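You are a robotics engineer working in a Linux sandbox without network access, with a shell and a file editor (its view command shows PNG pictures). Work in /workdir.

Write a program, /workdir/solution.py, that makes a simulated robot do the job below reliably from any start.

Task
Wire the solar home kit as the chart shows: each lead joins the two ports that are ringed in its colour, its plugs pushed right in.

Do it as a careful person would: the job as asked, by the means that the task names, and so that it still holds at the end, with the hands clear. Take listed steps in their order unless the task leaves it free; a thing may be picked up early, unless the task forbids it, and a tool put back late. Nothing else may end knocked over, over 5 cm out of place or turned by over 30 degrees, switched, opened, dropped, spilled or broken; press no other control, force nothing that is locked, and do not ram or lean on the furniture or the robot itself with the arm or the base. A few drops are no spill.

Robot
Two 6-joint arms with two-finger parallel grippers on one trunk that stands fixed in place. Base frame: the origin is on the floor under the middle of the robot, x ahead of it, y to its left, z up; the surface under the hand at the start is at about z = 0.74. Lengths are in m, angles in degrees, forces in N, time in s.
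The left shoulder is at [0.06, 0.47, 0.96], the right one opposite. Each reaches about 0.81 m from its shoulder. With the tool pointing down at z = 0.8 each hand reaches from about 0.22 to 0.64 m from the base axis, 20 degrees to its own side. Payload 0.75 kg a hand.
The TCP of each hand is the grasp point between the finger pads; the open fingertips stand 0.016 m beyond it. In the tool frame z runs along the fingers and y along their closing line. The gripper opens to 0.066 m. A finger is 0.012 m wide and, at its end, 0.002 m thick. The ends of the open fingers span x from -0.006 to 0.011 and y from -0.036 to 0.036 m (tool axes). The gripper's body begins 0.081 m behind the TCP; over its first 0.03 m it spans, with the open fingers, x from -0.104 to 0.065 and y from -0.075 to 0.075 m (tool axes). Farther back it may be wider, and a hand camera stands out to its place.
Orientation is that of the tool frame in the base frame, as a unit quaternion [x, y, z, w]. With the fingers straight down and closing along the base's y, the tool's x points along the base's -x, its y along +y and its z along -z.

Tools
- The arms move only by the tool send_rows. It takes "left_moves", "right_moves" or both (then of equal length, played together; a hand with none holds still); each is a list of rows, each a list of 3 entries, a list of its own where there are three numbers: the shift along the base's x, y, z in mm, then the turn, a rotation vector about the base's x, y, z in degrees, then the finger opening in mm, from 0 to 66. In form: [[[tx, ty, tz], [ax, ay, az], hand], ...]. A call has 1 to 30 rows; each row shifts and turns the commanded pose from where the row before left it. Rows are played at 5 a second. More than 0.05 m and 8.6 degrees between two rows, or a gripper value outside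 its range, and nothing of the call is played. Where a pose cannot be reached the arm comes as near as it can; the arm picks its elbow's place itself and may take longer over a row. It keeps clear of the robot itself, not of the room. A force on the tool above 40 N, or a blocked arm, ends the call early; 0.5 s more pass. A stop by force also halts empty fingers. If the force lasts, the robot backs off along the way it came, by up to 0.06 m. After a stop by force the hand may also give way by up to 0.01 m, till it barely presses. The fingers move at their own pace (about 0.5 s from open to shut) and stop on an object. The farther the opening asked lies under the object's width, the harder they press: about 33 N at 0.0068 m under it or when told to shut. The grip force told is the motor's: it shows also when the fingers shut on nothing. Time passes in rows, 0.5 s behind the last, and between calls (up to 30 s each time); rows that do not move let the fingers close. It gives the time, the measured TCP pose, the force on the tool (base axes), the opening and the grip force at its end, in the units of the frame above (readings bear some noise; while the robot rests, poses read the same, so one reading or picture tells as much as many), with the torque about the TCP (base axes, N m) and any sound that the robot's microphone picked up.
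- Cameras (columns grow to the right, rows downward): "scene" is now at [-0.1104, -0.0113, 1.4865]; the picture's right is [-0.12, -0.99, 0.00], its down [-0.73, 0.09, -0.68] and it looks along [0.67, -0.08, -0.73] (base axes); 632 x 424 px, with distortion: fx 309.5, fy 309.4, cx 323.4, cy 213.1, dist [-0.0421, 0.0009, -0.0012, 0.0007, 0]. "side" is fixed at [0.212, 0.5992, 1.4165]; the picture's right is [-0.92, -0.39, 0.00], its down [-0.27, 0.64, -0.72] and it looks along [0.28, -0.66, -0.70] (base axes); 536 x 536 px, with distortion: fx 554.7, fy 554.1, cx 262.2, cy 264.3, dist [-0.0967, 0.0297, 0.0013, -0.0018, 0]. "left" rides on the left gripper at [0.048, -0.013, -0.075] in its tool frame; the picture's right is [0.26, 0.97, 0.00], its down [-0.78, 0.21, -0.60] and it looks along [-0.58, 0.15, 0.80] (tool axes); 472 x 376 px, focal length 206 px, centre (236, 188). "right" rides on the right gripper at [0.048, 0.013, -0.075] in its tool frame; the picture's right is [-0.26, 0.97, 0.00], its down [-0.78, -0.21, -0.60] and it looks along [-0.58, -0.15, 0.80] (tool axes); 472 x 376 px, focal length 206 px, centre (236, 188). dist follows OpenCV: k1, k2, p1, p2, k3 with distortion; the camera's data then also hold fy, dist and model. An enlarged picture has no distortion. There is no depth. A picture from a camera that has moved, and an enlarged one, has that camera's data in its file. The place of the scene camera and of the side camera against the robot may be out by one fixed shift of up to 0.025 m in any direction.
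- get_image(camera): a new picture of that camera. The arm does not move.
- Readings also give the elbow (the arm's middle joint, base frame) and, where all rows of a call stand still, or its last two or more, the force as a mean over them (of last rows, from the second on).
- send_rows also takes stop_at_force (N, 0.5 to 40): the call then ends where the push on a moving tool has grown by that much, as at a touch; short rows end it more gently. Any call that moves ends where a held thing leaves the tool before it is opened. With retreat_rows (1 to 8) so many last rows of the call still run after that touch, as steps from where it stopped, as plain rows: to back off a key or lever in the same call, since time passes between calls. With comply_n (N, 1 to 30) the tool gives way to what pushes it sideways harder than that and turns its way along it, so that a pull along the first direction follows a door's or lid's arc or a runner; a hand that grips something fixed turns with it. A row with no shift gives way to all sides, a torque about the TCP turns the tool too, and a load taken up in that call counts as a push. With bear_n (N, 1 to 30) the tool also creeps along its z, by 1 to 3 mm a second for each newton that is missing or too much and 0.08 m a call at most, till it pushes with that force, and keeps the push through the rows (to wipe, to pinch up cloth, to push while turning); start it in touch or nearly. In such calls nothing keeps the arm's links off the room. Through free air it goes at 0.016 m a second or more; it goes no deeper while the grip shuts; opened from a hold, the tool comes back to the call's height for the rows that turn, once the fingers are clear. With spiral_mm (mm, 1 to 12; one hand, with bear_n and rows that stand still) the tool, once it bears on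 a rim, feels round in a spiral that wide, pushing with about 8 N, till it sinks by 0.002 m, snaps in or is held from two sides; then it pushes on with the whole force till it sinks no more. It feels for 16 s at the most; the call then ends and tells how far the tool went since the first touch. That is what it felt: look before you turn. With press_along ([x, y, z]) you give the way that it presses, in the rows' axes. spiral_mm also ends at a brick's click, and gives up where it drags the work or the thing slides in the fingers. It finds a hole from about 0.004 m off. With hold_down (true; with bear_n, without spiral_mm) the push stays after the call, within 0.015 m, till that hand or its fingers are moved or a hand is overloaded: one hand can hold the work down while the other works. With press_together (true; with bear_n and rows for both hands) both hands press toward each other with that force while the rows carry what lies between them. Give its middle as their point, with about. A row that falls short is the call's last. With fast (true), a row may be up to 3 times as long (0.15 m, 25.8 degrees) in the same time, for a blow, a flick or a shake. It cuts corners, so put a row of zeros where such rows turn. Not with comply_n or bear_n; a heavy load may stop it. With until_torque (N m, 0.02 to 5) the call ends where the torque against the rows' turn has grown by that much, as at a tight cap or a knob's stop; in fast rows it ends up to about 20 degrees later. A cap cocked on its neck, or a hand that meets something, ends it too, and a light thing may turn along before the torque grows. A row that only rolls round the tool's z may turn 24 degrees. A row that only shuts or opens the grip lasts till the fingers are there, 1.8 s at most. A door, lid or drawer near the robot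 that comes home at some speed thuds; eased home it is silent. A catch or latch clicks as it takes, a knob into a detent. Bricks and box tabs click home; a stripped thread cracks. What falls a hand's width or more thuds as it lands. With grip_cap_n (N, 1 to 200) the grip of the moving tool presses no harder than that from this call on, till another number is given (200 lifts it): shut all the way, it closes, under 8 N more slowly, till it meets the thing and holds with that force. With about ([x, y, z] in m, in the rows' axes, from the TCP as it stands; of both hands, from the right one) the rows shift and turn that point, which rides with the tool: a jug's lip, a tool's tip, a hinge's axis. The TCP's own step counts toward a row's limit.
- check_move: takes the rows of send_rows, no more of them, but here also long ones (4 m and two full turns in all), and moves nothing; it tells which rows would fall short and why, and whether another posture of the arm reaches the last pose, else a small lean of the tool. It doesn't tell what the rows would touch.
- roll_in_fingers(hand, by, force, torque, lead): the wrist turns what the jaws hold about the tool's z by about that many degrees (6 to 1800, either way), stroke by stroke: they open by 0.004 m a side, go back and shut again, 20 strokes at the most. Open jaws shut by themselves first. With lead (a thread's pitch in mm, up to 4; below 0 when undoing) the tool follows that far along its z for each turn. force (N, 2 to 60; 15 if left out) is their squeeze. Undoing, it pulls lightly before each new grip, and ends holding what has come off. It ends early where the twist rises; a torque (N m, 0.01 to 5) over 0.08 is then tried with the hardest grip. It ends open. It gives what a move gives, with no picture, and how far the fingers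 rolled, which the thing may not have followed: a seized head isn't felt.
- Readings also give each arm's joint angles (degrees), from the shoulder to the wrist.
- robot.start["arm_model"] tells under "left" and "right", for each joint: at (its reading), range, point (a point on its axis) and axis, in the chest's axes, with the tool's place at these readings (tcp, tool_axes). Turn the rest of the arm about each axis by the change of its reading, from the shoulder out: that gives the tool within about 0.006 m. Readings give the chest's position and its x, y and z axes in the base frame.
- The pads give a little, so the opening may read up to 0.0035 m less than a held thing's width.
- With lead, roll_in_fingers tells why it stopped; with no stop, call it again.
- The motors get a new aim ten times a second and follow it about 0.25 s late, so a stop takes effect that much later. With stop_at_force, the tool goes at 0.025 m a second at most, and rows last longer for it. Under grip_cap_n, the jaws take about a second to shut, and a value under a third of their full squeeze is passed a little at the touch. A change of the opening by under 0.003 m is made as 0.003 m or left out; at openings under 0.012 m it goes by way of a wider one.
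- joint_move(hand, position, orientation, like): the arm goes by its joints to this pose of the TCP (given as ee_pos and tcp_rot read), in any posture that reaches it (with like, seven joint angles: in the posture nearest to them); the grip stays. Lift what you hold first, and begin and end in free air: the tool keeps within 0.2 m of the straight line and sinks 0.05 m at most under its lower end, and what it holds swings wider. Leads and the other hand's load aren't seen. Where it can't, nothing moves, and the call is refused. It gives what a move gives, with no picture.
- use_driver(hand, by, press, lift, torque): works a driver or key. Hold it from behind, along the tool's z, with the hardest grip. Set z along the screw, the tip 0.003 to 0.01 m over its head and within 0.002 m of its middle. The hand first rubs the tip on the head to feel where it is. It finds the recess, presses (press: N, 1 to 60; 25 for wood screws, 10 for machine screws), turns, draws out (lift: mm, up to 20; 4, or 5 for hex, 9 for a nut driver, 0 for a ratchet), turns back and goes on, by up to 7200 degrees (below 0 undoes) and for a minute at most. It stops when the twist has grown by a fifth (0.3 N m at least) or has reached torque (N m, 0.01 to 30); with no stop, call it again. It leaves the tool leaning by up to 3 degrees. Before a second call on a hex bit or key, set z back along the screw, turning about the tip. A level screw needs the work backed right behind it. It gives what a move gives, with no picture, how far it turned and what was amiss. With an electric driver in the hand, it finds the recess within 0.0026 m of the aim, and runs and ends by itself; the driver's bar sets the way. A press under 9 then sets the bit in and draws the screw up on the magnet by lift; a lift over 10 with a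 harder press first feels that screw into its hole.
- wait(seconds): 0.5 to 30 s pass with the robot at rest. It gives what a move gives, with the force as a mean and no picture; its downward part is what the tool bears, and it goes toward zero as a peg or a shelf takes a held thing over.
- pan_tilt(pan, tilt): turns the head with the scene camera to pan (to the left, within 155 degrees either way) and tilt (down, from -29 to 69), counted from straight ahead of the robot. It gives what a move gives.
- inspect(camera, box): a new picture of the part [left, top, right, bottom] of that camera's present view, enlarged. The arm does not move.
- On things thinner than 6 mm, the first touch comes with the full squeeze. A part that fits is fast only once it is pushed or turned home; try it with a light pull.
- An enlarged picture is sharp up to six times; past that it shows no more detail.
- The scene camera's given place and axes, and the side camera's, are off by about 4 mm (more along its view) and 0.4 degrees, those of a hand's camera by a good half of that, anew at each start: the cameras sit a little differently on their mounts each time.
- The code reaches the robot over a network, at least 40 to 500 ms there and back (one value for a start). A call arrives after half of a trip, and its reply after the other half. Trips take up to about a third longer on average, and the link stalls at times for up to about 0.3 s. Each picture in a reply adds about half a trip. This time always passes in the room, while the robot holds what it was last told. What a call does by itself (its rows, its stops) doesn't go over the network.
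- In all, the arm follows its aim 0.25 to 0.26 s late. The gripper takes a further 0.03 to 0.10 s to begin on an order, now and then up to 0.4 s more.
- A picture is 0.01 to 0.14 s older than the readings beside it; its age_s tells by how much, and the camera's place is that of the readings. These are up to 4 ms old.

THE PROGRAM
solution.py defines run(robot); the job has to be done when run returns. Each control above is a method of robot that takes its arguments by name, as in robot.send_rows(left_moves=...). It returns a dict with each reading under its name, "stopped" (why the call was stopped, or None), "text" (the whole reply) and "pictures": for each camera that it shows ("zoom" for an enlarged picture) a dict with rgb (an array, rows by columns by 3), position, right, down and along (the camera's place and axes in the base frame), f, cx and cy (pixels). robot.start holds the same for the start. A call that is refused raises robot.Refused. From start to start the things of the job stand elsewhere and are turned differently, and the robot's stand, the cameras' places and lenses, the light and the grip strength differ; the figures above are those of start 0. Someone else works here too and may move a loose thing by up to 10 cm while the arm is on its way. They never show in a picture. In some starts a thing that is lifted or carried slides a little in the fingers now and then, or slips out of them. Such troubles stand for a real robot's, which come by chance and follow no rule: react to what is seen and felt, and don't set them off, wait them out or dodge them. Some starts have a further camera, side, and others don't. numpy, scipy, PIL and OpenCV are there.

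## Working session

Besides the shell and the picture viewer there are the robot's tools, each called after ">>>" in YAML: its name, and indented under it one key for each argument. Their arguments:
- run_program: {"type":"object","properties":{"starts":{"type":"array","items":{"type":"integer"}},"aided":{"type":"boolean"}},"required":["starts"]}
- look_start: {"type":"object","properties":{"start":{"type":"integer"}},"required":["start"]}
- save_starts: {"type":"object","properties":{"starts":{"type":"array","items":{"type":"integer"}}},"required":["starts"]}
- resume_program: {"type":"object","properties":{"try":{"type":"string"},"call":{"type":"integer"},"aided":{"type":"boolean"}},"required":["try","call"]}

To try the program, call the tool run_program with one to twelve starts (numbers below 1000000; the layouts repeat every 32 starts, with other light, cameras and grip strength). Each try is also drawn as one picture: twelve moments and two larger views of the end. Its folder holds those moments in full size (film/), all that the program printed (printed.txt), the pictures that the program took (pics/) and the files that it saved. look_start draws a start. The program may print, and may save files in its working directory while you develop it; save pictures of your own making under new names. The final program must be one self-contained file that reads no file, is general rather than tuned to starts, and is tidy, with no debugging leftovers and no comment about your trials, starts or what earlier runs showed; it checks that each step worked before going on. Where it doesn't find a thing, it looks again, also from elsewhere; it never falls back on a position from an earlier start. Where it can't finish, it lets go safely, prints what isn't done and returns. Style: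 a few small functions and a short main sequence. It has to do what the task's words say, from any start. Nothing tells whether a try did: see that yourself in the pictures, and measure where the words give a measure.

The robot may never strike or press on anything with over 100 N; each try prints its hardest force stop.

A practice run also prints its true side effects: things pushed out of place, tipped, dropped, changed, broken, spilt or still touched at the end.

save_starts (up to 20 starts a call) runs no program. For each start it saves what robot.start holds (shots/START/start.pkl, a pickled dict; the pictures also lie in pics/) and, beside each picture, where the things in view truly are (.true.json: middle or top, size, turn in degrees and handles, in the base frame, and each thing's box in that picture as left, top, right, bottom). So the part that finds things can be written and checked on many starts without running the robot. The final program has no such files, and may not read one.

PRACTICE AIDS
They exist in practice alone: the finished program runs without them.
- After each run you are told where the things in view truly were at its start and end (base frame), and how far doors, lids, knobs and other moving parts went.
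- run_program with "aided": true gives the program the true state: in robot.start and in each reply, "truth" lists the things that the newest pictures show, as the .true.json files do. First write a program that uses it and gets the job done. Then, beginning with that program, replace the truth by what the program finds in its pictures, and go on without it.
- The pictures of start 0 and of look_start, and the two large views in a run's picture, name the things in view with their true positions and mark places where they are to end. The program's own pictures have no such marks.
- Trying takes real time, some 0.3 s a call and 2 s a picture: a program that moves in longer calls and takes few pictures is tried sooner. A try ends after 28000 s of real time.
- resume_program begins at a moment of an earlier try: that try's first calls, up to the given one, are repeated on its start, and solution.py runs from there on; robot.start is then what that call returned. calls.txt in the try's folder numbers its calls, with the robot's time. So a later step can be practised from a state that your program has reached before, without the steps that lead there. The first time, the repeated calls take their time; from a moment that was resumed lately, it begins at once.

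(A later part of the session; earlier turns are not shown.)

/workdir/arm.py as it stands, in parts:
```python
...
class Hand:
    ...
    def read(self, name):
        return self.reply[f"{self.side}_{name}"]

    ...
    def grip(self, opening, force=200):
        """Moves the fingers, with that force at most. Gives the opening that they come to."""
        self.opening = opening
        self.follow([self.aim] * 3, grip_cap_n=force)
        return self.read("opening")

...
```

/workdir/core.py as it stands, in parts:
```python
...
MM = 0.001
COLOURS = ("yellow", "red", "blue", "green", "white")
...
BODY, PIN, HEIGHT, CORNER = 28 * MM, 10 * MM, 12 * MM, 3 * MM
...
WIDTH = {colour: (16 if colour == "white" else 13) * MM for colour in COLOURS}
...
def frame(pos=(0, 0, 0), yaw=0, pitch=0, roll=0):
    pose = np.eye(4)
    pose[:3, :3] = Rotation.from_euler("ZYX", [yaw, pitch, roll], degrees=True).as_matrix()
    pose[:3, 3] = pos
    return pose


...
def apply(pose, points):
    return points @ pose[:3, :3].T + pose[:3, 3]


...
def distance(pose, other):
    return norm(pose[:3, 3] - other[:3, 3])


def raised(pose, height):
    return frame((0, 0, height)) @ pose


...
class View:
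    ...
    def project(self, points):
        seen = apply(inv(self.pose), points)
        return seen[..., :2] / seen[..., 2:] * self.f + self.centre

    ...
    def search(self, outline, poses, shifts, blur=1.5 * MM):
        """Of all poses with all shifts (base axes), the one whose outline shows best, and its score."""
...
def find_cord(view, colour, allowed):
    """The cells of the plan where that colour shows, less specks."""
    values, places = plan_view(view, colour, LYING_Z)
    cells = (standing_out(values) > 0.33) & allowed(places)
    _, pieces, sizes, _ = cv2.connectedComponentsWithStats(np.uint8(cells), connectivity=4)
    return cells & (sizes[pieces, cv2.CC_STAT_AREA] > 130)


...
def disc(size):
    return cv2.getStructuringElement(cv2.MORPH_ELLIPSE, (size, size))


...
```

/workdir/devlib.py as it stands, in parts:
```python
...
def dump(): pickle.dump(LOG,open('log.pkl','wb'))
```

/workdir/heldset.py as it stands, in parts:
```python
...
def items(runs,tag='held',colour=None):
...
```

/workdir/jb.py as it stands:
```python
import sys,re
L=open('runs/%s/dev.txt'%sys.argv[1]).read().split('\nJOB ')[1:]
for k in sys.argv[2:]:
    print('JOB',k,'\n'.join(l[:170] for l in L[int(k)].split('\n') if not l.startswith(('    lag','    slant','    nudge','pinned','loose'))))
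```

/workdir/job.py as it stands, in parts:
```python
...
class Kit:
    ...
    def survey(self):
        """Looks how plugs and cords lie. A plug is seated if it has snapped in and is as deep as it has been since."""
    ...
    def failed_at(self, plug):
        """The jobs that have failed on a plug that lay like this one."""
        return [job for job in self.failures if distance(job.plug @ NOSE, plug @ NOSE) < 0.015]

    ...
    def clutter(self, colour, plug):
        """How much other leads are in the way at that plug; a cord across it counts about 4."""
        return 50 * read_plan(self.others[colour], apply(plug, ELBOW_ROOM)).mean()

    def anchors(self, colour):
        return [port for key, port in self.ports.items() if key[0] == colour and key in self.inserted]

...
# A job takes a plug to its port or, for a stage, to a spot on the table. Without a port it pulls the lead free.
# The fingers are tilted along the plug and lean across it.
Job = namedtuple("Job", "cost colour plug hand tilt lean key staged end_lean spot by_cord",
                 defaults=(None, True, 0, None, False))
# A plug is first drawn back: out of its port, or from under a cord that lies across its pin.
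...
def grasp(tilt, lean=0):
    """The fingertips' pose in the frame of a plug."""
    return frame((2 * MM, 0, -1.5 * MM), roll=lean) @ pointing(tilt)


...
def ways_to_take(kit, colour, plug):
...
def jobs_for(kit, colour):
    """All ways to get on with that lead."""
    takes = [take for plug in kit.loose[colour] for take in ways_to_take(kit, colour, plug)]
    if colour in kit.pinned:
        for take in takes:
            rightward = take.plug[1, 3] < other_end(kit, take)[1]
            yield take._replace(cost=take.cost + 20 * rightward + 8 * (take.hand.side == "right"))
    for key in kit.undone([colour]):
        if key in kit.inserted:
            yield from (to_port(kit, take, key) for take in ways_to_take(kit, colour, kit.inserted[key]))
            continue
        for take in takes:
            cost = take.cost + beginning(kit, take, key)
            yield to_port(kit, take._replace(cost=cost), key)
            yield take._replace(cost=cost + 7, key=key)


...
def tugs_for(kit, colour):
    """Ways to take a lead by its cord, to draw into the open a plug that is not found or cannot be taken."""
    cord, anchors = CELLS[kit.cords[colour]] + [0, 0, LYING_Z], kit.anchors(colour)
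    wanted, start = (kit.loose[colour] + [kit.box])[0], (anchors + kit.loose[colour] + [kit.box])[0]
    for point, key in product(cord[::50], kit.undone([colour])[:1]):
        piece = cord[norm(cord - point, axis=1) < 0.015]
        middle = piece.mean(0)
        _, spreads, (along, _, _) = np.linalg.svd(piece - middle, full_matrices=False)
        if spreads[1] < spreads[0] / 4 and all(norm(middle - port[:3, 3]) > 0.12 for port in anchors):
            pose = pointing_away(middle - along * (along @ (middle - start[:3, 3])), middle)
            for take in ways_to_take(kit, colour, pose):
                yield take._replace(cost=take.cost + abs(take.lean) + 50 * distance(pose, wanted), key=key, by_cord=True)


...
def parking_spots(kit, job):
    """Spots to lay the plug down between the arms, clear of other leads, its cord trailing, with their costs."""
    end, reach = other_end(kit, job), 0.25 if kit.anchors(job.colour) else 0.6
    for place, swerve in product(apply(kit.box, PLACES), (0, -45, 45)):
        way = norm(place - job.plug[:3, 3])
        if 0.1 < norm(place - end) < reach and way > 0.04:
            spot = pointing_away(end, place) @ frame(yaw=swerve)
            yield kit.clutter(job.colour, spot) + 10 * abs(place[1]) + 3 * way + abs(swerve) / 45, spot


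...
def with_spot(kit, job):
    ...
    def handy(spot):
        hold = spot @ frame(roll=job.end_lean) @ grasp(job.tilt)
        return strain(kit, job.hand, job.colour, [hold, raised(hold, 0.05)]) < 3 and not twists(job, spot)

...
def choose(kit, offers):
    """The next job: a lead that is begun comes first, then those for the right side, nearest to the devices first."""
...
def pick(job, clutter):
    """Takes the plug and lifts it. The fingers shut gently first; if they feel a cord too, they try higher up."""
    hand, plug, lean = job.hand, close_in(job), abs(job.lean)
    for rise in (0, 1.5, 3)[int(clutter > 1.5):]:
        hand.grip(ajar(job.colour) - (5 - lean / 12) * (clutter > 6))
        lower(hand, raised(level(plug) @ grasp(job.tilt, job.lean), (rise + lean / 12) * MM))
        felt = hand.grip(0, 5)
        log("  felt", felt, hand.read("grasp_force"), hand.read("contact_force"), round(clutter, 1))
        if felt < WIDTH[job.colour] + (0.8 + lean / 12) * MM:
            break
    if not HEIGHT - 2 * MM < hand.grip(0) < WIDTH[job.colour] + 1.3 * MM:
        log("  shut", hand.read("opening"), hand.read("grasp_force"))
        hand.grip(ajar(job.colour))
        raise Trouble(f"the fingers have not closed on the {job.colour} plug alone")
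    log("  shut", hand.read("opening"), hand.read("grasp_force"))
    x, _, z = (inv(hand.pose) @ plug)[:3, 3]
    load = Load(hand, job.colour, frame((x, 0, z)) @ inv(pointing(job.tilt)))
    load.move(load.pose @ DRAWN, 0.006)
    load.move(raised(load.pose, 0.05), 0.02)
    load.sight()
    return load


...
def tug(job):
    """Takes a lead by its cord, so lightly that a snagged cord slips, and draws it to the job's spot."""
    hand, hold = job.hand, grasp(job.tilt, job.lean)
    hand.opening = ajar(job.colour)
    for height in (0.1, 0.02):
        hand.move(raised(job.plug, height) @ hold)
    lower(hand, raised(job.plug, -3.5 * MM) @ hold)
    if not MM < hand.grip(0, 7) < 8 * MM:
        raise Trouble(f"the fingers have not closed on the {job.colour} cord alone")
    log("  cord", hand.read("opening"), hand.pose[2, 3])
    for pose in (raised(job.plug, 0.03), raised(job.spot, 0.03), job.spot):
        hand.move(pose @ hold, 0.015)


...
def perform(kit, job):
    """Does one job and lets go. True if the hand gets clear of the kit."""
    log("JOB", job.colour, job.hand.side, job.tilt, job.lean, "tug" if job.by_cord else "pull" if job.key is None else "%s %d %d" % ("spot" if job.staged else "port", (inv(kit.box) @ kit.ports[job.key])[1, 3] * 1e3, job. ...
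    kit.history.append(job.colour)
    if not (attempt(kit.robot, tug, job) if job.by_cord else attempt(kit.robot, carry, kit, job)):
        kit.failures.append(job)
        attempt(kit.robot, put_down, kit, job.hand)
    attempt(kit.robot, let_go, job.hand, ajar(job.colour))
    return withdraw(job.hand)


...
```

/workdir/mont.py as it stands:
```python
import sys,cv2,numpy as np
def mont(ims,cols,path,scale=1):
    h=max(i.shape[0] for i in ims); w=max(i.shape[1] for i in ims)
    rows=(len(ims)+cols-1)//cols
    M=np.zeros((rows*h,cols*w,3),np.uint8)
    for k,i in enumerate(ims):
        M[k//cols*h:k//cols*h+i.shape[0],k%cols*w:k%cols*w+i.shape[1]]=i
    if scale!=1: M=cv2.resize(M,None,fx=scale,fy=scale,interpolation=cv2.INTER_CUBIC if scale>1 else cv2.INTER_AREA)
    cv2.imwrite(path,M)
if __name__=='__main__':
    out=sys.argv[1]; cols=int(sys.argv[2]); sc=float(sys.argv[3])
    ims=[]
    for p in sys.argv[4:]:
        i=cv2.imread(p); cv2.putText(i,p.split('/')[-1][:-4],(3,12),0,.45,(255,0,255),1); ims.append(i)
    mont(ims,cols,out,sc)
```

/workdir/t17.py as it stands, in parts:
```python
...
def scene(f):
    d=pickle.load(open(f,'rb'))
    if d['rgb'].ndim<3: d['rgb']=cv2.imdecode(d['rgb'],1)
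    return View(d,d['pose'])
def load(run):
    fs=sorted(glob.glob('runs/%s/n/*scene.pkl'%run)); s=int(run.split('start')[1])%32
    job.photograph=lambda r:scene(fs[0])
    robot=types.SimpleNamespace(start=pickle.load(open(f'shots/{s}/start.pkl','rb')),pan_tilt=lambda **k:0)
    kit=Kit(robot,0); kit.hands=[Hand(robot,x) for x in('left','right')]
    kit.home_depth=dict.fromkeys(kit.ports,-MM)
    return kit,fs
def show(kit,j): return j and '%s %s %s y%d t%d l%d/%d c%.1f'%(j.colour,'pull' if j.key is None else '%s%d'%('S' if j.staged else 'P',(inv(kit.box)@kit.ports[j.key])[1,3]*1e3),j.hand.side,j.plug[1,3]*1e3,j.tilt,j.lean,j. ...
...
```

View /workdir/v/a.png

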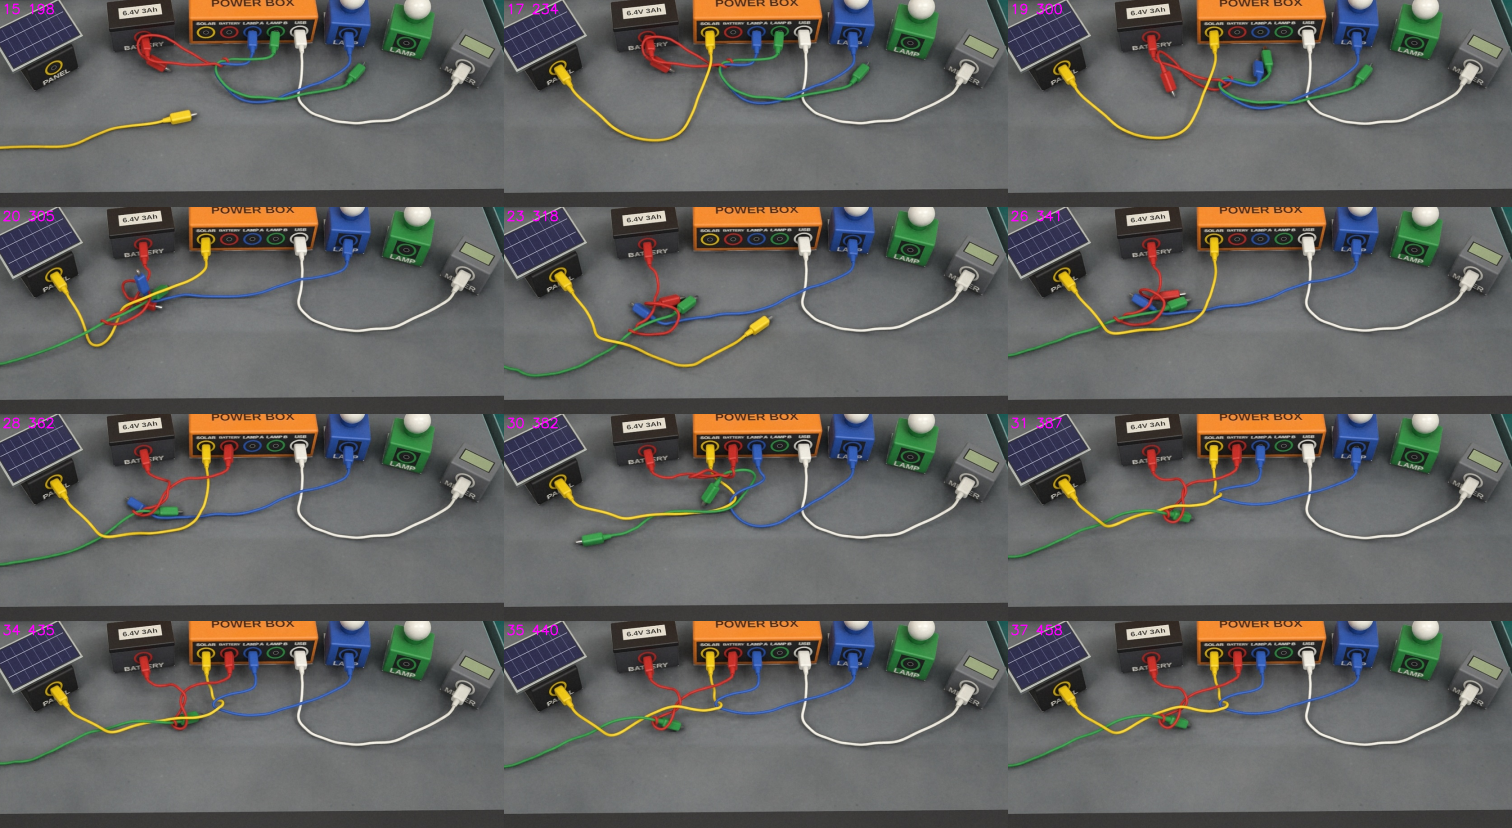

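```bash
cd /workdir && cat t39.py | head -40; cat t34.py | head -30; nproc
```

```text
from t17 import *
from mont import mont
job.log=arm.log=lambda *a:None
ims=[]
for a in sys.argv[1:]:
    run,i,c=a.split(':'); kit,fs=load(run); v=scene(fs[int(i)]); job.photograph=lambda r:v; kit.survey()
    t=time.time(); j=first_feasible(kit,sorted(tugs_for(kit,c),key=lambda j:j.cost)); print(a,show(kit,j),time.time()-t)
    im=v.rgb[...,::-1].copy(); P=lambda p:tuple(v.project(p).astype(int).tolist())
    if j:
        for p,col in((j.plug,(255,0,255)),(j.spot,(255,255,0))):
            cv2.circle(im,P(p[:3,3]),10,col,2); cv2.arrowedLine(im,P(p[:3,3]),P(apply(p,np.array([.03,0,0]))),col,2)
    x,y=P(kit.box[:3,3]); ims.append(im[max(0,y-70):y+390,max(0,x-800):x+560])
mont(ims,2,'v/a.png',.7)
from t17 import *
job.log=arm.log=lambda *a:None
kit,fs=load(sys.argv[1]); v=scene(fs[int(sys.argv[2])]); job.photograph=lambda r:v; kit.survey(); print(kit.box[:3,3]*1e3)
for j in sorted(jobs_for(kit,sys.argv[3]),key=lambda j:j.cost)[:14]: print(show(kit,j),j.plug[:3,3]*1e3,round(heading(j.plug)),with_spot(kit,j) is not None)
2
```

```bash
cd /workdir && cat t17.py && cat > t40.py <<'P'
# cache cord masks of all surveys
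from t17 import *
job.log=arm.log=lambda *a:None
import os
os.makedirs('cc',exist_ok=True)
for d in sorted(sum([glob.glob(g) for g in sys.argv[1:]],[])):
    run=d.split('/')[1]
    if os.path.exists('cc/%s.pkl'%run): continue
    kit,fs=load(run); out=[]
    for f in fs:
        v=scene(f); v.pose=kit.camera
        out.append({c:np.packbits(find_cord(v,c,kit.in_front)) for c in COLOURS})
    pickle.dump(out,open('cc/%s.pkl'%run,'wb'))
P
(timeout 550 python3 t40.py 'runs/040*' & timeout 550 python3 t40.py 'runs/039*'; wait); ls cc | wc -l
```

```text
# offline planning check on saved surveys: t17.py RUN idx...
import pickle,types,time,sys,glob
import job,arm
from job import *
job.log=arm.log=print; job.note=lambda *a,**k:None
np.set_printoptions(precision=0,suppress=True)
def scene(f):
    d=pickle.load(open(f,'rb'))
    if d['rgb'].ndim<3: d['rgb']=cv2.imdecode(d['rgb'],1)
    return View(d,d['pose'])
def load(run):
    fs=sorted(glob.glob('runs/%s/n/*scene.pkl'%run)); s=int(run.split('start')[1])%32
    job.photograph=lambda r:scene(fs[0])
    robot=types.SimpleNamespace(start=pickle.load(open(f'shots/{s}/start.pkl','rb')),pan_tilt=lambda **k:0)
    kit=Kit(robot,0); kit.hands=[Hand(robot,x) for x in('left','right')]
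    kit.home_depth=dict.fromkeys(kit.ports,-MM)
    return kit,fs
def show(kit,j): return j and '%s %s %s y%d t%d l%d/%d c%.1f'%(j.colour,'pull' if j.key is None else '%s%d'%('S' if j.staged else 'P',(inv(kit.box)@kit.ports[j.key])[1,3]*1e3),j.hand.side,j.plug[1,3]*1e3,j.tilt,j.lean,j.end_lean,j.cost)
if __name__=='__main__':
    kit,fs=load(sys.argv[1])
    for i in map(int,sys.argv[2:]):
        job.photograph=lambda r:scene(fs[i]); kit.survey(); t=time.time(); j=choose(kit,jobs_for); print('>>',i,show(kit,j),'%.1fs'%(time.time()-t))
24
```

```bash
cd /workdir && (timeout 550 python3 t40.py 'runs/036*' & timeout 550 python3 t40.py 'runs/037*' 'runs/038*'; wait); cat > t41.py <<'P'
import pickle,sys,glob,numpy as np,cv2
from core import *
def masks(run): return [{c:np.unpackbits(m[c])[:550*1200].reshape(550,1200).astype(bool) for c in COLOURS} for m in pickle.load(open('cc/%s.pkl'%run,'rb'))]
def covers(cords,colour,size=17):
    count,pieces=cv2.connectedComponents(np.uint8(cords[colour]))
    gaps=sum(cv2.dilate(np.uint8(pieces==k),disc(size)) for k in range(1,count))>1
    return {o:int(np.sum(gaps&cords[o])) for o in COLOURS if o!=colour and np.sum(gaps&cords[o])>3}
def text(cords): return ' '.join('%s<%s'%(c[0],''.join('%s%d'%(o[0],n) for o,n in covers(cords,c).items())) for c in COLOURS if covers(cords,c))
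if __name__=='__main__':
    if len(sys.argv)>2:
        M=masks(sys.argv[1])
        for i in eval(sys.argv[2]): print(i,text(M[i]))
    else:
        for f in sorted(glob.glob('cc/%s.pkl'%sys.argv[1]),key=lambda f:int(f.split('start')[1][:-4])%32):
            run=f[3:-4]; print(int(run.split('start')[1])%32,run,text(masks(run)[0]))
P
python3 t41.py 040_start184 "range(14)"; python3 t41.py '*'
```

```text
0 w<r84
1 y<w64 b<y13w51 w<r83
2 y<r80w19 g<r37w70 w<r67
3 y<r46 r<b67 g<r49w69 w<r70
4 y<r37w56 r<b158 g<w72
5 y<r78w19 r<b178 g<w76
6 y<r73w18 r<b173 g<w76
7 y<r25b22 r<b107 g<r21b30
8 y<b73 r<b153 g<r75
9 y<r76b70w78 r<b104 b<g134 g<r27
10 r<g4w16 b<r123g22 g<r28 w<r9b68g57
11 y<r48b79 r<g47 b<r74g19 g<r44b19 w<g41
12 y<b147 b<r99 g<r56b13 w<g47
13 y<b19g65 b<g147 w<b12g5
0 038_start128 
1 038_start129 b<y53
2 038_start130 
3 040_start163 g<r49
3 036_start99 g<r54
4 038_start132 
5 039_start133 b<w40
6 039_start134 
7 039_start135 
8 039_start136 
9 039_start137 g<r55
10 039_start138 w<b44
11 037_start107 y<g62
11 036_start107 y<g62
12 039_start140 
13 040_start173 r<g56 b<y66
13 036_start109 r<g60 b<y71
14 040_start174 g<r50
14 036_start110 
15 036_start111 b<y16
16 039_start144 w<y95
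17 036_start113 
17 037_start113 
18 039_start146 y<g55 g<y77
19 036_start115 y<g68 g<b29
19 040_start179 y<g68 g<b18
20 036_start116 
20 040_start180 
21 036_start117 
21 040_start181 
22 039_start150 
23 036_start119 
23 040_start183 
24 040_start184 w<r84
24 036_start120 w<r86
24 037_start120 w<r88
25 040_start185 r<w53
26 040_start186 y<r40 b<w25 w<b38
27 040_start187 
27 036_start123 
27 037_start123 
28 040_start188 w<g59
29 039_start157 g<r20
31 039_start159 
```

```bash
cd /workdir && cat > t42.py <<'P'
from t41 import *
import re
for f in sorted(glob.glob('cc/%s.pkl'%sys.argv[1]),key=lambda f:int(f.split('start')[1][:-4])%32):
    run=f[3:-4]; M=masks(run); L=open('runs/%s/dev.txt'%run).read().split('\npinned')[1:]; out=[]
    for i,(m,l) in enumerate(zip(M,L)):
        ins=set(x[0] for x in re.search(r'\nin(.*)',l)[1].split()); j=re.search(r'\nJOB (.*)',l)
        if not j: continue
        w=j[1].split(); cv=covers(m,w[0]); kind={'port':'P','spot':'S','pull':'u','tug':'t'}[w[4]]
        out.append(w[0][0]+kind+('<'+''.join(o[0].upper() if o[0] in ins else o[0] for o in cv) if cv else '')+('!' if 'TROUBLE' in l else ''))
    print(int(run.split('start')[1])%32,run[-3:],' '.join(out))
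P
python3 t42.py '0[34][679 0]*'
```

```text
3 163 wP wP wP bu<W bP bP bP wP<B gP<r gP<B yu<BG yP yP ru ru ru rS rP rP rP! rP
3 t99 wP wP bu<W bP bP gP<r gP<yrB yu<BG yP yP ru ru ru rS rP rP
5 133 wP wP bu<W bS bP bP gu<W gS gP gP<yB yu<B yP yP rP rP
6 134 wP wP bu<W bP bP gu<BW gS gP gP yu<BG yP yP rP rP
7 135 wP wP bu<W bP bP gP gP yu<GW yP yP rP rP
8 136 wP wP bu<W bS bP bP gu gS gP gP yu<BG yP yP rP rP
9 137 wP wP bu<W bP bP! bP bP gP<r gP<yr yu<BG yP yP ru rP rP
10 138 wP<b wP bu<W bu<yW bS bP bP gu<yBW gS gP gP yu<BG yP yP rP rP
11 107 wS wP wP bu bP bP gu gP gP yu<B yP yP rP rP
11 107 wS wP wP bu bP bP gu<W gP! gP gP yu<B yP yP rP rP
12 140 wP wP wP bu<W bS bP bP gu<BW gS gP gP yu<BG yP yP rP rP
13 173 wP wS wP bu<yW bP<y bP<y gP gP yu<rB yP yP ru rP rP<Y
13 109 wP wS wP bu<yW bP<y bP<y gP gP yu<B yP yP ru rP rP
14 174 wP wP bu<W bP bP gu<rW! gP<r gP<r yu<r yu<rB yP yP ru<G ru ru rP rP
14 110 wP wP bu<W bP bP gu<rW gP<r! gP<r gP<r yu<r yP<r yP ru<YG ru<YG ru<Y ru rP rP
15 111 wP wP! wP bu bP bP gu<B gS gP gP yu<BGW yP yP rP rP
16 144 wP<y wP<y bu<yW bS<y bP<y bP<y gu gS gP gP yu<B yP yP rP rP
17 113 wP! wP wP! wP bu<yW bS bP bP gu<yBW gS! gS gP gP yu<BG yP yP rP rP
17 113 wP wP bu<yW bS bP bP gu<yBW gS gP gP yu<BGW yP yP rP rP
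18 146 wP wP bu<W bP<y bP gu<yBW! gu<yBW gS<y gP gP yu<BGW yP yP rP rP
19 115 wP wP bu<yW bP bP gu<BW gu<yBW gP gP yu<BGW yP yP rP rP
19 179 wP wP bu<gW bP bP gu<BW gu<yB gP<y gP yu<BG yP yP rP rP! rP
20 116 wP wP bu<W bP bP gu<W gP gP<BW yu<BG yP yP rP rP
20 180 wP wP bu<W bP bP bP gu<W gP gP yu<BG yP yP rP rP
21 117 wP wP bu<W bP bP gu<BW gP gP yu<BGW yP yP<r rP rP
21 181 wP wP bu<W bP bP gu<BW gP gP gP yu<BGW yP yP yP rP rP
22 150 wP wP bu<W bP bP! bP! bP! gu<yB gS gP gP bP<yG yu<BG yP yP rP rP
23 119 wP wP bu<W bP bP gu gP! gP gP yu<BGW yP yP rP rP
23 183 wP wP bu<W bP bP gu gP gP yu<BG yP yP rP rP
24 184 wP<r wP<r bu bP bP! bP! bP! gu<rB gP<r gP<r bP<rG rP<G rP yu<Bg yu<W yP yP bP<g! rP<Y gu rP<YB! gu<YR! gu! yP rP! gu<YR rP gu<Y gu<Y! bP<Y gu<B! yP<g bP<Y bP<Y gu<Y rP<Y gu<YR!
24 120 wP<r wP<r bu bP bP gu! gu! gu<r gP! gP gP ru<yBG rP rP yu<BG yP yP
24 120 wP<r wP<r bu bP bP gu<BW! gu<BW! gu<BW gP gP ru<yBG rP rP yu<RG yP yP
25 185 wP wP bu<W bS bP bP gP gP yu<BGW yP yP rt<YB! rt<YB ru<YBGW ru rP rP
26 186 bP<w bP<w wu<B bP bP wS wP wP gu gP gP! gP yu<G yP yP rP rP
27 187 wP wP bu<W bP bP bP gP gP yu<BG yP yP rP rP
27 123 wP! wP wP bu<W bP! bP bP gP gP yu<BG yP yP rP rP
27 123 wP wP bu<W bP bP bP gP gP yu<BG yP yP yP rP rP
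28 188 wP<g wP<g gu<W gP gP! gP bu<GW bS bP bP yu<B yP yP rP rP
29 157 wP wP bu<W bS<y bP bP gP<r gP<r yu<B yP yP ru<BG ru rP rP
31 159 wP wP bu<W bP bP gu<B gS gP gP yu<BG yP yP ru rP rP
```

```bash
cd /workdir && cat > t43.py <<'P'
import glob,re,sys,numpy as np
R=[]
for d in sorted(sum([glob.glob(g) for g in sys.argv[1:]],[])):
    for i,l in enumerate(open(d+'/dev.txt').read().split('\npinned')[1:]):
        j=re.search(r'\nJOB (.*)',l)
        if not j or 'tug' in j[1]: continue
        w=j[1].split(); lo=[float(x.split(',c')[1]) for x in re.search(r'\nloose(.*)',l)[1].split() if x[0]==w[0][0]]
        f=re.findall(r'felt (\S+) .* (\S+)\n',l); t=re.search(r'TROUBLE carry (.*)',l)
        c=float(f[0][1]) if f else (min(lo) if lo else -1)
        R.append((c,len(f),t[1][:34] if t else '',d[5:],i,w[0],w[2],w[4],w[-1]))
for lo,hi in((-2,.5),(.5,2),(2,4),(4,6),(6,8),(8,10),(10,14),(14,99)):
    q=[r for r in R if lo<=r[0]<hi]; print(lo,hi,len(q),'regrips',sum(r[1]>1 for r in q),'trouble',sum(bool(r[2]) for r in q))
for r in sorted(R):
    if r[2] or r[0]>8: print(*r)
P
python3 t43.py 'runs/03[789]*' 'runs/040*'
```

```text
-2 0.5 359 regrips 2 trouble 7
0.5 2 22 regrips 1 trouble 0
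2 4 49 regrips 2 trouble 5
4 6 33 regrips 0 trouble 4
6 8 24 regrips 1 trouble 1
8 10 12 regrips 0 trouble 1
10 14 8 regrips 1 trouble 5
14 99 5 regrips 2 trouble 4
0.0 0 something holds the left hand back 039_start146 5 green -30 pull c9.2
0.0 0 something keeps the fingers off th 040_start179 13 red 20 port c1.9
0.0 0 the blue plug does not lie as it s 039_start137 4 blue 20 port c1.1
0.0 0 the green plug does not lie as it  040_start184 28 green 20 pull c37.0
0.0 0 the green plug does not lie as it  040_start184 36 green 30 pull c37.2
0.0 1 the red plug does not line up with 040_start163 19 red 40 port c3.1
0.0 1 the white plug does not line up wi 038_start130 7 white 10 port c4.0
2.9 0 something keeps the fingers off th 037_start120 5 green 10 pull c9.1
2.9 0 something keeps the fingers off th 037_start120 6 green 20 pull c7.9
3.1 0 something keeps the fingers off th 038_start128 13 blue 30 port c4.4
3.1 0 something keeps the fingers off th 038_start128 14 blue 20 port c7.1
3.3 0 something keeps the fingers off th 038_start128 15 blue 30 port c10.5
4.3 0 the red plug does not lie as it se 040_start184 24 red 20 port c9.0
5.2 1 the white plug does not go in 038_start130 9 white 20 port c6.4
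5.9 1 something holds the left hand back 040_start174 5 green -15 pull c10.8
5.9 1 the blue plug does not go in 040_start184 17 blue 20 port c7.7
7.4 0 something keeps the fingers off th 040_start186 10 green 30 port c9.3
8.3 1  037_start113 7 green 20 spot c15.7
8.4 1  040_start163 9 green 20 port c9.5
8.6 1  037_start107 5 blue 20 port c9.6
8.7 1  040_start179 8 green 20 port c9.8
8.8 0 something keeps the fingers off th 039_start150 4 blue 30 port c13.7
8.8 1  039_start150 7 green 20 pull c9.2
8.9 1  038_start132 12 yellow 30 pull c30.6
8.9 1  039_start144 7 green 20 spot c16.3
9.2 1  040_start184 8 green 10 port c15.7
9.4 1  038_start132 6 white 20 spot c16.8
9.7 1  040_start184 29 blue 30 port c12.8
10.4 0 something keeps the fingers off th 039_start150 5 blue 40 port c17.8
11.0 1  037_start120 4 blue 30 port c12.2
12.1 1  040_start184 7 green 10 pull c13.5
12.5 1 the fingers have not closed on the 039_start150 6 blue 20 port c22.1
12.9 0 something keeps the fingers off th 040_start184 5 blue 30 port c16.0
13.0 2 the blue plug is not seen in the f 040_start184 6 blue 40 port c19.1
13.8 0 something keeps the fingers off th 040_start188 4 green 20 port c17.2
13.9 1  040_start174 6 green 20 port c16.8
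14.2 1  039_start137 8 green 30 port c15.4
14.9 2 the fingers have not closed on the 040_start184 20 red 20 port c23.3
15.3 2 stopped in row 9 (left hand): the  040_start184 22 green 30 pull c38.7
16.0 1 the fingers have not closed on the 040_start184 21 green 20 pull c36.4
17.7 0 something keeps the fingers off th 040_start184 4 blue 20 port c18.8
```

```bash
cd /workdir && cat sc2.py | head -12; python3 sc2.py 0.45 3 039_start150:3,4,7 040_start188:3,4,5 040_start174:5,6,7 039_start137:7,8 037_start120:4
```

```text
import sys,glob,cv2,pickle,numpy as np
from mont import mont
from core import *
ims=[]
for a in sys.argv[3:]:
    run,idx=a.split(':'); fs=sorted(glob.glob('runs/%s/n/*scene.jpg'%run))
    d=pickle.load(open(fs[0][:-3]+'pkl','rb')); d['rgb']=cv2.imdecode(d['rgb'],1); v=View(d,d['pose'])
    b=min(find_rings(v,'blue'),key=lambda p:-p[1,3]); x,y=v.project(b[:3,3]).astype(int)
    for i in map(int,idx.split(',')):
        im=cv2.imread(fs[i])[max(0,y-70):y+390,max(0,x-560):x+600].copy(); cv2.putText(im,'%s %d'%(run,i),(5,30),0,1,(255,0,255),2); ims.append(im)
mont(ims,int(sys.argv[2]),'v/a.png',float(sys.argv[1]))
```

View /workdir/v/a.png

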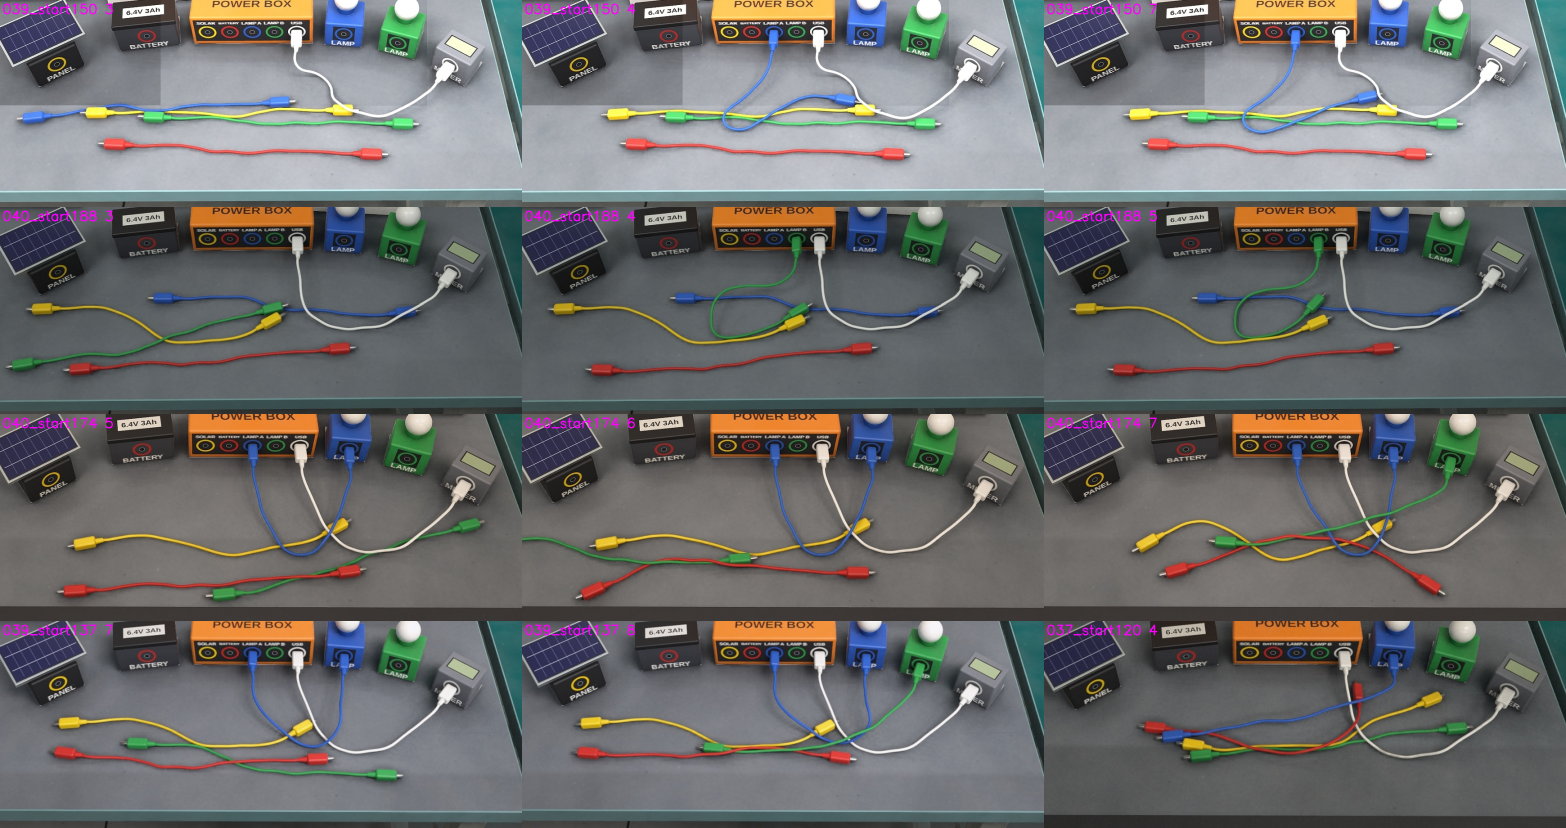

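```bash
cd /workdir && python3 jb.py 040_start184 6 2>/dev/null | grep -v "lag\|nudge" | cut -c1-130 | head -30; ls runs/040_start184/n/09[0-7]*.jpg
```

```text
JOB 6 blue right 40 0 port 0 0 c19.1
085_plug rev=0.82 seen=0.95 at=[ 3.7  2.8 -0.7  2.   1.8 -1.7] z=745.31
086_plug rev=0.83 seen=0.98 at=[ 0.3 -0.4  0.5  1.2  1.8 -0. ] z=745.83
087_plug rev=0.83 seen=0.98 at=[ 2.1 -0.3 -1.2  1.6  0.8  0.4] z=744.65
  down [-0.2 -2.9  0.   0.4 -0.2 -0.1] [-3.8, -5.6, 3.4]
  down [ 1.3 -0.9 -0.4 -0.1  1.3  0.6] [0.0, -1.0, -1.9]
  felt 0.0152 3.9 [0.8, 2.0, -2.3] 13.0
  down [-4.7  1.2 -0.2 -0.1 -0.4 -0.1] [5.6, 7.4, -4.0]
  down [-0.5  0.4 -0.2 -0.1 -0.5 -0.3] [4.1, 5.6, -3.2]
  felt 0.0144 6.5 [3.8, 4.9, -2.7] 13.0
  shut 0.0121 33.3
088_held seen=0.86 at=[-2.  -0.1  1.2  0.1  1.9  0.3]
089_held seen=0.84 at=[-1.5  0.1  0.5  0.   0.6 -0.1]
090_held seen=0.78 at=[ 0.4  0.   0.2  0.  -0.1 -0.2]
091_port seen=0.53 at=[-0.4  0.3 -0.   0.   0.  -0. ]
  gap 24 [-26.2  -1.6  -3.3  -0.3  -0.2   0.1]
092_held seen=0.76 at=[ 0.5 -0.3 -0.3 -0.  -0.2 -0.8]
093_port seen=0.38 at=[ 0.2  0.   0.4 -0.   0.  -0. ]
  gap 14 [-15.5   2.    0.3  -0.1  -0.3  -0.5]
094_held seen=0.78 at=[ 0.2  0.  -0.   0.  -0.3  0.3]
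095_port seen=0.33 at=[ 0.3 -0.  -1.  -0.  -0.  -0. ]
  gap 8 [-11.2   4.3   1.4  -0.   -0.3   0.5]
096_held seen=0.01 at=[-0.  -0.   0.1 -0.  -0.  -0. ]
TROUBLE carry the blue plug is not seen in the fingers
in b-1:0.5 w1:1.0 w-1:0.0
097_scene
  spot [-150.  435.] 94
runs/040_start184/n/090_held.jpg
runs/040_start184/n/091_port.jpg
runs/040_start184/n/092_held.jpg
runs/040_start184/n/093_port.jpg
runs/040_start184/n/094_held.jpg
runs/040_start184/n/095_port.jpg
runs/040_start184/n/096_held.jpg
runs/040_start184/n/097_scene.jpg
```

```bash
cd /workdir && python3 mont.py v/a.png 4 0.5 runs/040_start184/n/087_plug.jpg runs/040_start184/n/088_held.jpg runs/040_start184/n/090_held.jpg runs/040_start184/n/096_held.jpg; python3 -c "
import cv2; print(cv2.imread('v/a.png').shape)"
```

```text
(188, 944, 3)
```

View /workdir/v/a.png

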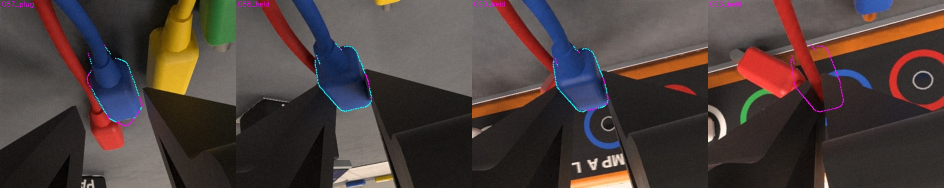

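```bash
cd /workdir && cat > t44.py <<'P'
import glob,re,sys,numpy as np
R=[]
for d in sorted(sum([glob.glob(g) for g in sys.argv[1:]],[])):
    for i,l in enumerate(open(d+'/dev.txt').read().split('\npinned')[1:]):
        j=re.search(r'\nJOB (.*)',l); f=re.findall(r'felt (\S+) (\S+) .* (\S+)\n',l)
        if not j or not f: continue
        w=j[1].split(); W=16 if w[0]=='white' else 13; t=re.search(r'TROUBLE carry (.*)',l); s=re.search(r'shut (\S+)',l); h=re.search(r'(\d+_held)',l)
        R.append((round(float(f[-1][0])*1e3-W-abs(int(w[3]))/12,1),[round(float(x[0])*1e3-W,1) for x in f],s and round(float(s[1])*1e3-W,1),f[0][2],t[1][:24] if t else '',d[5:],i,w[0],w[2],w[3],h and h[1]))
print(np.percentile([r[0] for r in R],[0,5,25,50,75,95,98,100]),len(R))
for r in sorted(R):
    if r[0]>0.3 or len(r[1])>1: print(*r)
P
python3 t44.py 'runs/03[789]*' 'runs/040*'
```

```text
[-14.3   -1.3   -0.5   -0.4   -0.4    0.03   0.3    2.2 ] 495
-2.6 [3.4, -1.3] -6.8 14.9 the fingers have not clo 040_start184 20 red 20 16 None
-1.9 [3.7, 0.1] -2.0 1.5  039_start135 4 blue 20 24 100_held
-1.0 [2.2, -0.3] -1.0 0.0  040_start181 12 yellow 40 8 204_held
-0.5 [1.4, -0.5] -2.1 0.0  040_start184 35 red 20 0 444_held
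-0.4 [1.2, -0.4] -1.2 3.8  039_start157 1 white 30 0 041_held
-0.4 [3.7, 0.9] -0.1 6.7  040_start181 6 green 10 16 107_held
0.4 [1.7] -1.0 0.0  039_start146 3 blue 20 16 062_held
0.4 [1.7] 0.2 3.1  039_start150 1 white 30 -16 041_held
0.6 [1.9] 0.6 0.0  039_start134 0 white 30 -16 025_held
1.4 [1.8, 1.4] -0.5 3.6  040_start184 9 green 20 0 122_held
1.4 [2.2, 1.4] -0.9 13.0 the blue plug is not see 040_start184 6 blue 40 0 088_held
2.2 [2.2, 2.2] -0.9 15.3 stopped in row 9 (left h 040_start184 22 green 30 0 317_held
```

```bash
cd /workdir && mkdir -p v6 && cp core.py arm.py job.py v6/ && python3 - <<'P'
def sub(f,a,b):
    s=open(f).read(); assert s.count(a)==1,(f,a,s.count(a)); open(f,'w').write(s.replace(a,b))
sub('job.py','''        felt = hand.grip(0, 5)
        log("  felt", felt, hand.read("grasp_force"), hand.read("contact_force"), round(clutter, 1))
        if felt < WIDTH[job.colour] + (0.8 + lean / 12) * MM:
            break
    if not HEIGHT - 2 * MM < hand.grip(0) < WIDTH[job.colour] + 1.3 * MM:
''','''        alone = hand.grip(0, 5) < WIDTH[job.colour] + (0.8 + lean / 12) * MM
        log("  felt", hand.read("opening"), hand.read("grasp_force"), hand.read("contact_force"), round(clutter, 1))
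        if alone:
            break
    if not (alone and hand.grip(0) > HEIGHT - 2 * MM):
''')
sub('job.py','''# The fingers are tilted along the plug and lean across it.
Job = namedtuple("Job", "cost colour plug hand tilt lean key staged end_lean spot by_cord",
                 defaults=(None, True, 0, None, False))''','''# The fingers are tilted along the plug and lean across it. For a tug they take the cord, so far behind the plug.
Job = namedtuple("Job", "cost colour plug hand tilt lean key staged end_lean spot behind",
                 defaults=(None, True, 0, None, 0))''')
sub('job.py','''            yield take._replace(cost=take.cost + 20 * rightward + 8 * (take.hand.side == "right"))
''','''            yield take._replace(cost=take.cost + 20 * rightward + 8 * (take.hand.side == "right"))
    if kit.anchors(colour) and any(kit.failed_at(plug) and kit.clutter(colour, plug) > 6 for plug in kit.loose[colour]):
        yield from tugs_for(kit, colour)
''')
sub('job.py','''            for take in ways_to_take(kit, colour, pose):
                yield take._replace(cost=take.cost + abs(take.lean) + 50 * distance(pose, wanted), key=key, by_cord=True)
''','''            behind = max(0.03, distance(pose, wanted))
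            for take in ways_to_take(kit, colour, pose):
                yield take._replace(cost=take.cost + abs(take.lean) + 50 * behind, key=key, behind=min(behind, 0.07))
''')
sub('job.py','''        way = norm(place - job.plug[:3, 3])
        if 0.1 <''','''        way = norm(place - apply(job.plug, np.array([job.behind, 0, 0])))
        if 0.1 <''')
sub('job.py','''        hold = spot @ frame(roll=job.end_lean) @ grasp(job.tilt)
        return strain''','''        hold = spot @ frame((-job.behind, 0, 0), roll=job.end_lean) @ grasp(job.tilt)
        return strain''')
sub('job.py','''    for pose in (raised(job.plug, 0.03), raised(job.spot, 0.03), job.spot):''','''    goal = job.spot @ frame((-job.behind, 0, 0))
    for pose in (raised(job.plug, 0.03), raised(goal, 0.03), goal):''')
sub('job.py','"tug" if job.by_cord','"tug" if job.behind')
sub('job.py','tug, job) if job.by_cord','tug, job) if job.behind')
P
cat > t45.py <<'P'
from t17 import *
from mont import mont
job.log=arm.log=lambda *a:None
ims=[]
for a in sys.argv[1:]:
    run,i,c=a.split(':'); kit,fs=load(run); v=scene(fs[int(i)]); job.photograph=lambda r:v; kit.survey()
    kit.failures=[Job(0,c,kit.loose[c][0],None,20,0)]
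    t=time.time(); j=choose(kit,jobs_for); print(a,show(kit,j),j.behind,time.time()-t)
    im=v.rgb[...,::-1].copy(); P=lambda p:tuple(v.project(p).astype(int).tolist())
    if j and j.spot is not None:
        for p,col in((j.plug,(255,0,255)),(j.spot@frame((-j.behind,0,0)),(255,255,0))):
            cv2.circle(im,P(p[:3,3]),10,col,2); cv2.arrowedLine(im,P(p[:3,3]),P(apply(p,np.array([j.behind or .03,0,0]))),col,2)
    x,y=P(kit.box[:3,3]); ims.append(im[max(0,y-70):y+390,max(0,x-560):x+500])
mont(ims,3,'v/a.png',.45)
P
python3 t45.py 040_start184:4:blue 039_start150:4:blue 040_start188:4:green 040_start174:7:green 039_start137:8:green 037_start120:4:blue
```

```text
040_start184:4:blue blue S0 right y-47 t20 l0/0 c6.0 0.07 8.107924461364746
039_start150:4:blue blue S-135 left y7 t20 l0/0 c2.4 0.04075682566648198 7.211399793624878
040_start188:4:green green S-213 left y110 t20 l0/0 c6.6 0.07 8.225388526916504
040_start174:7:green green S-33 right y-136 t20 l0/0 c9.3 0.07 5.349423170089722
039_start137:8:green green S-33 right y39 t20 l0/0 c14.4 0.05912961650985225 7.42478609085083
037_start120:4:blue blue S0 right y-4 t20 l0/0 c5.4 0.07 6.701780319213867
```

View /workdir/v/a.png

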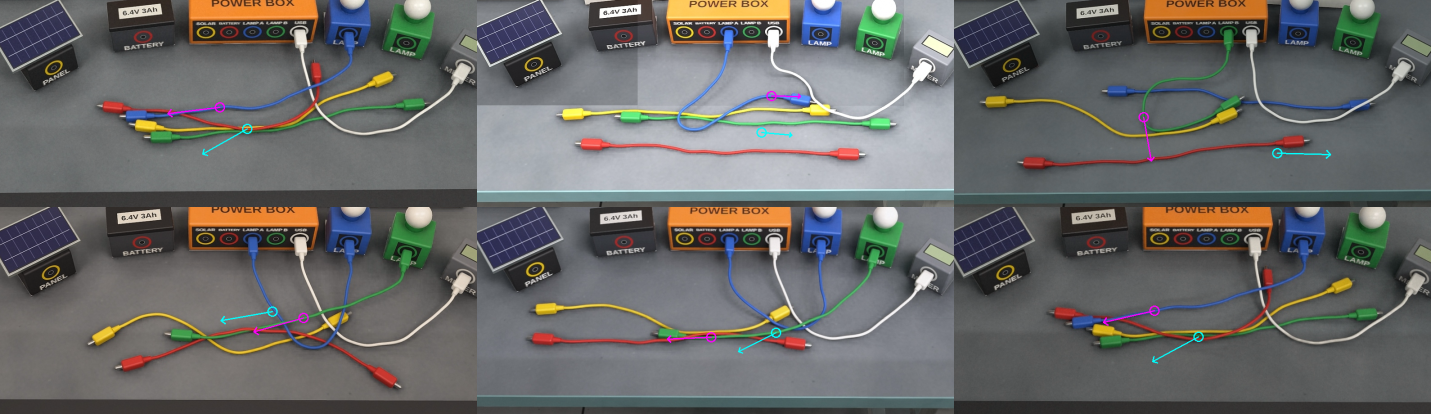

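```bash
cd /workdir && sed -i 's/behind=min(behind, 0.07))/behind=min(behind, 0.12))/; s/goal = job.spot @ frame((-job.behind, 0, 0))/goal = job.spot @ frame((-job.behind, 0, 4 * MM))/' job.py && ./final.sh >/dev/null; python3 lint.py && ./build.sh arm.py job.py
```

```text
unused top ['run']
long plug_outline 27
undefined []
long lines []
```

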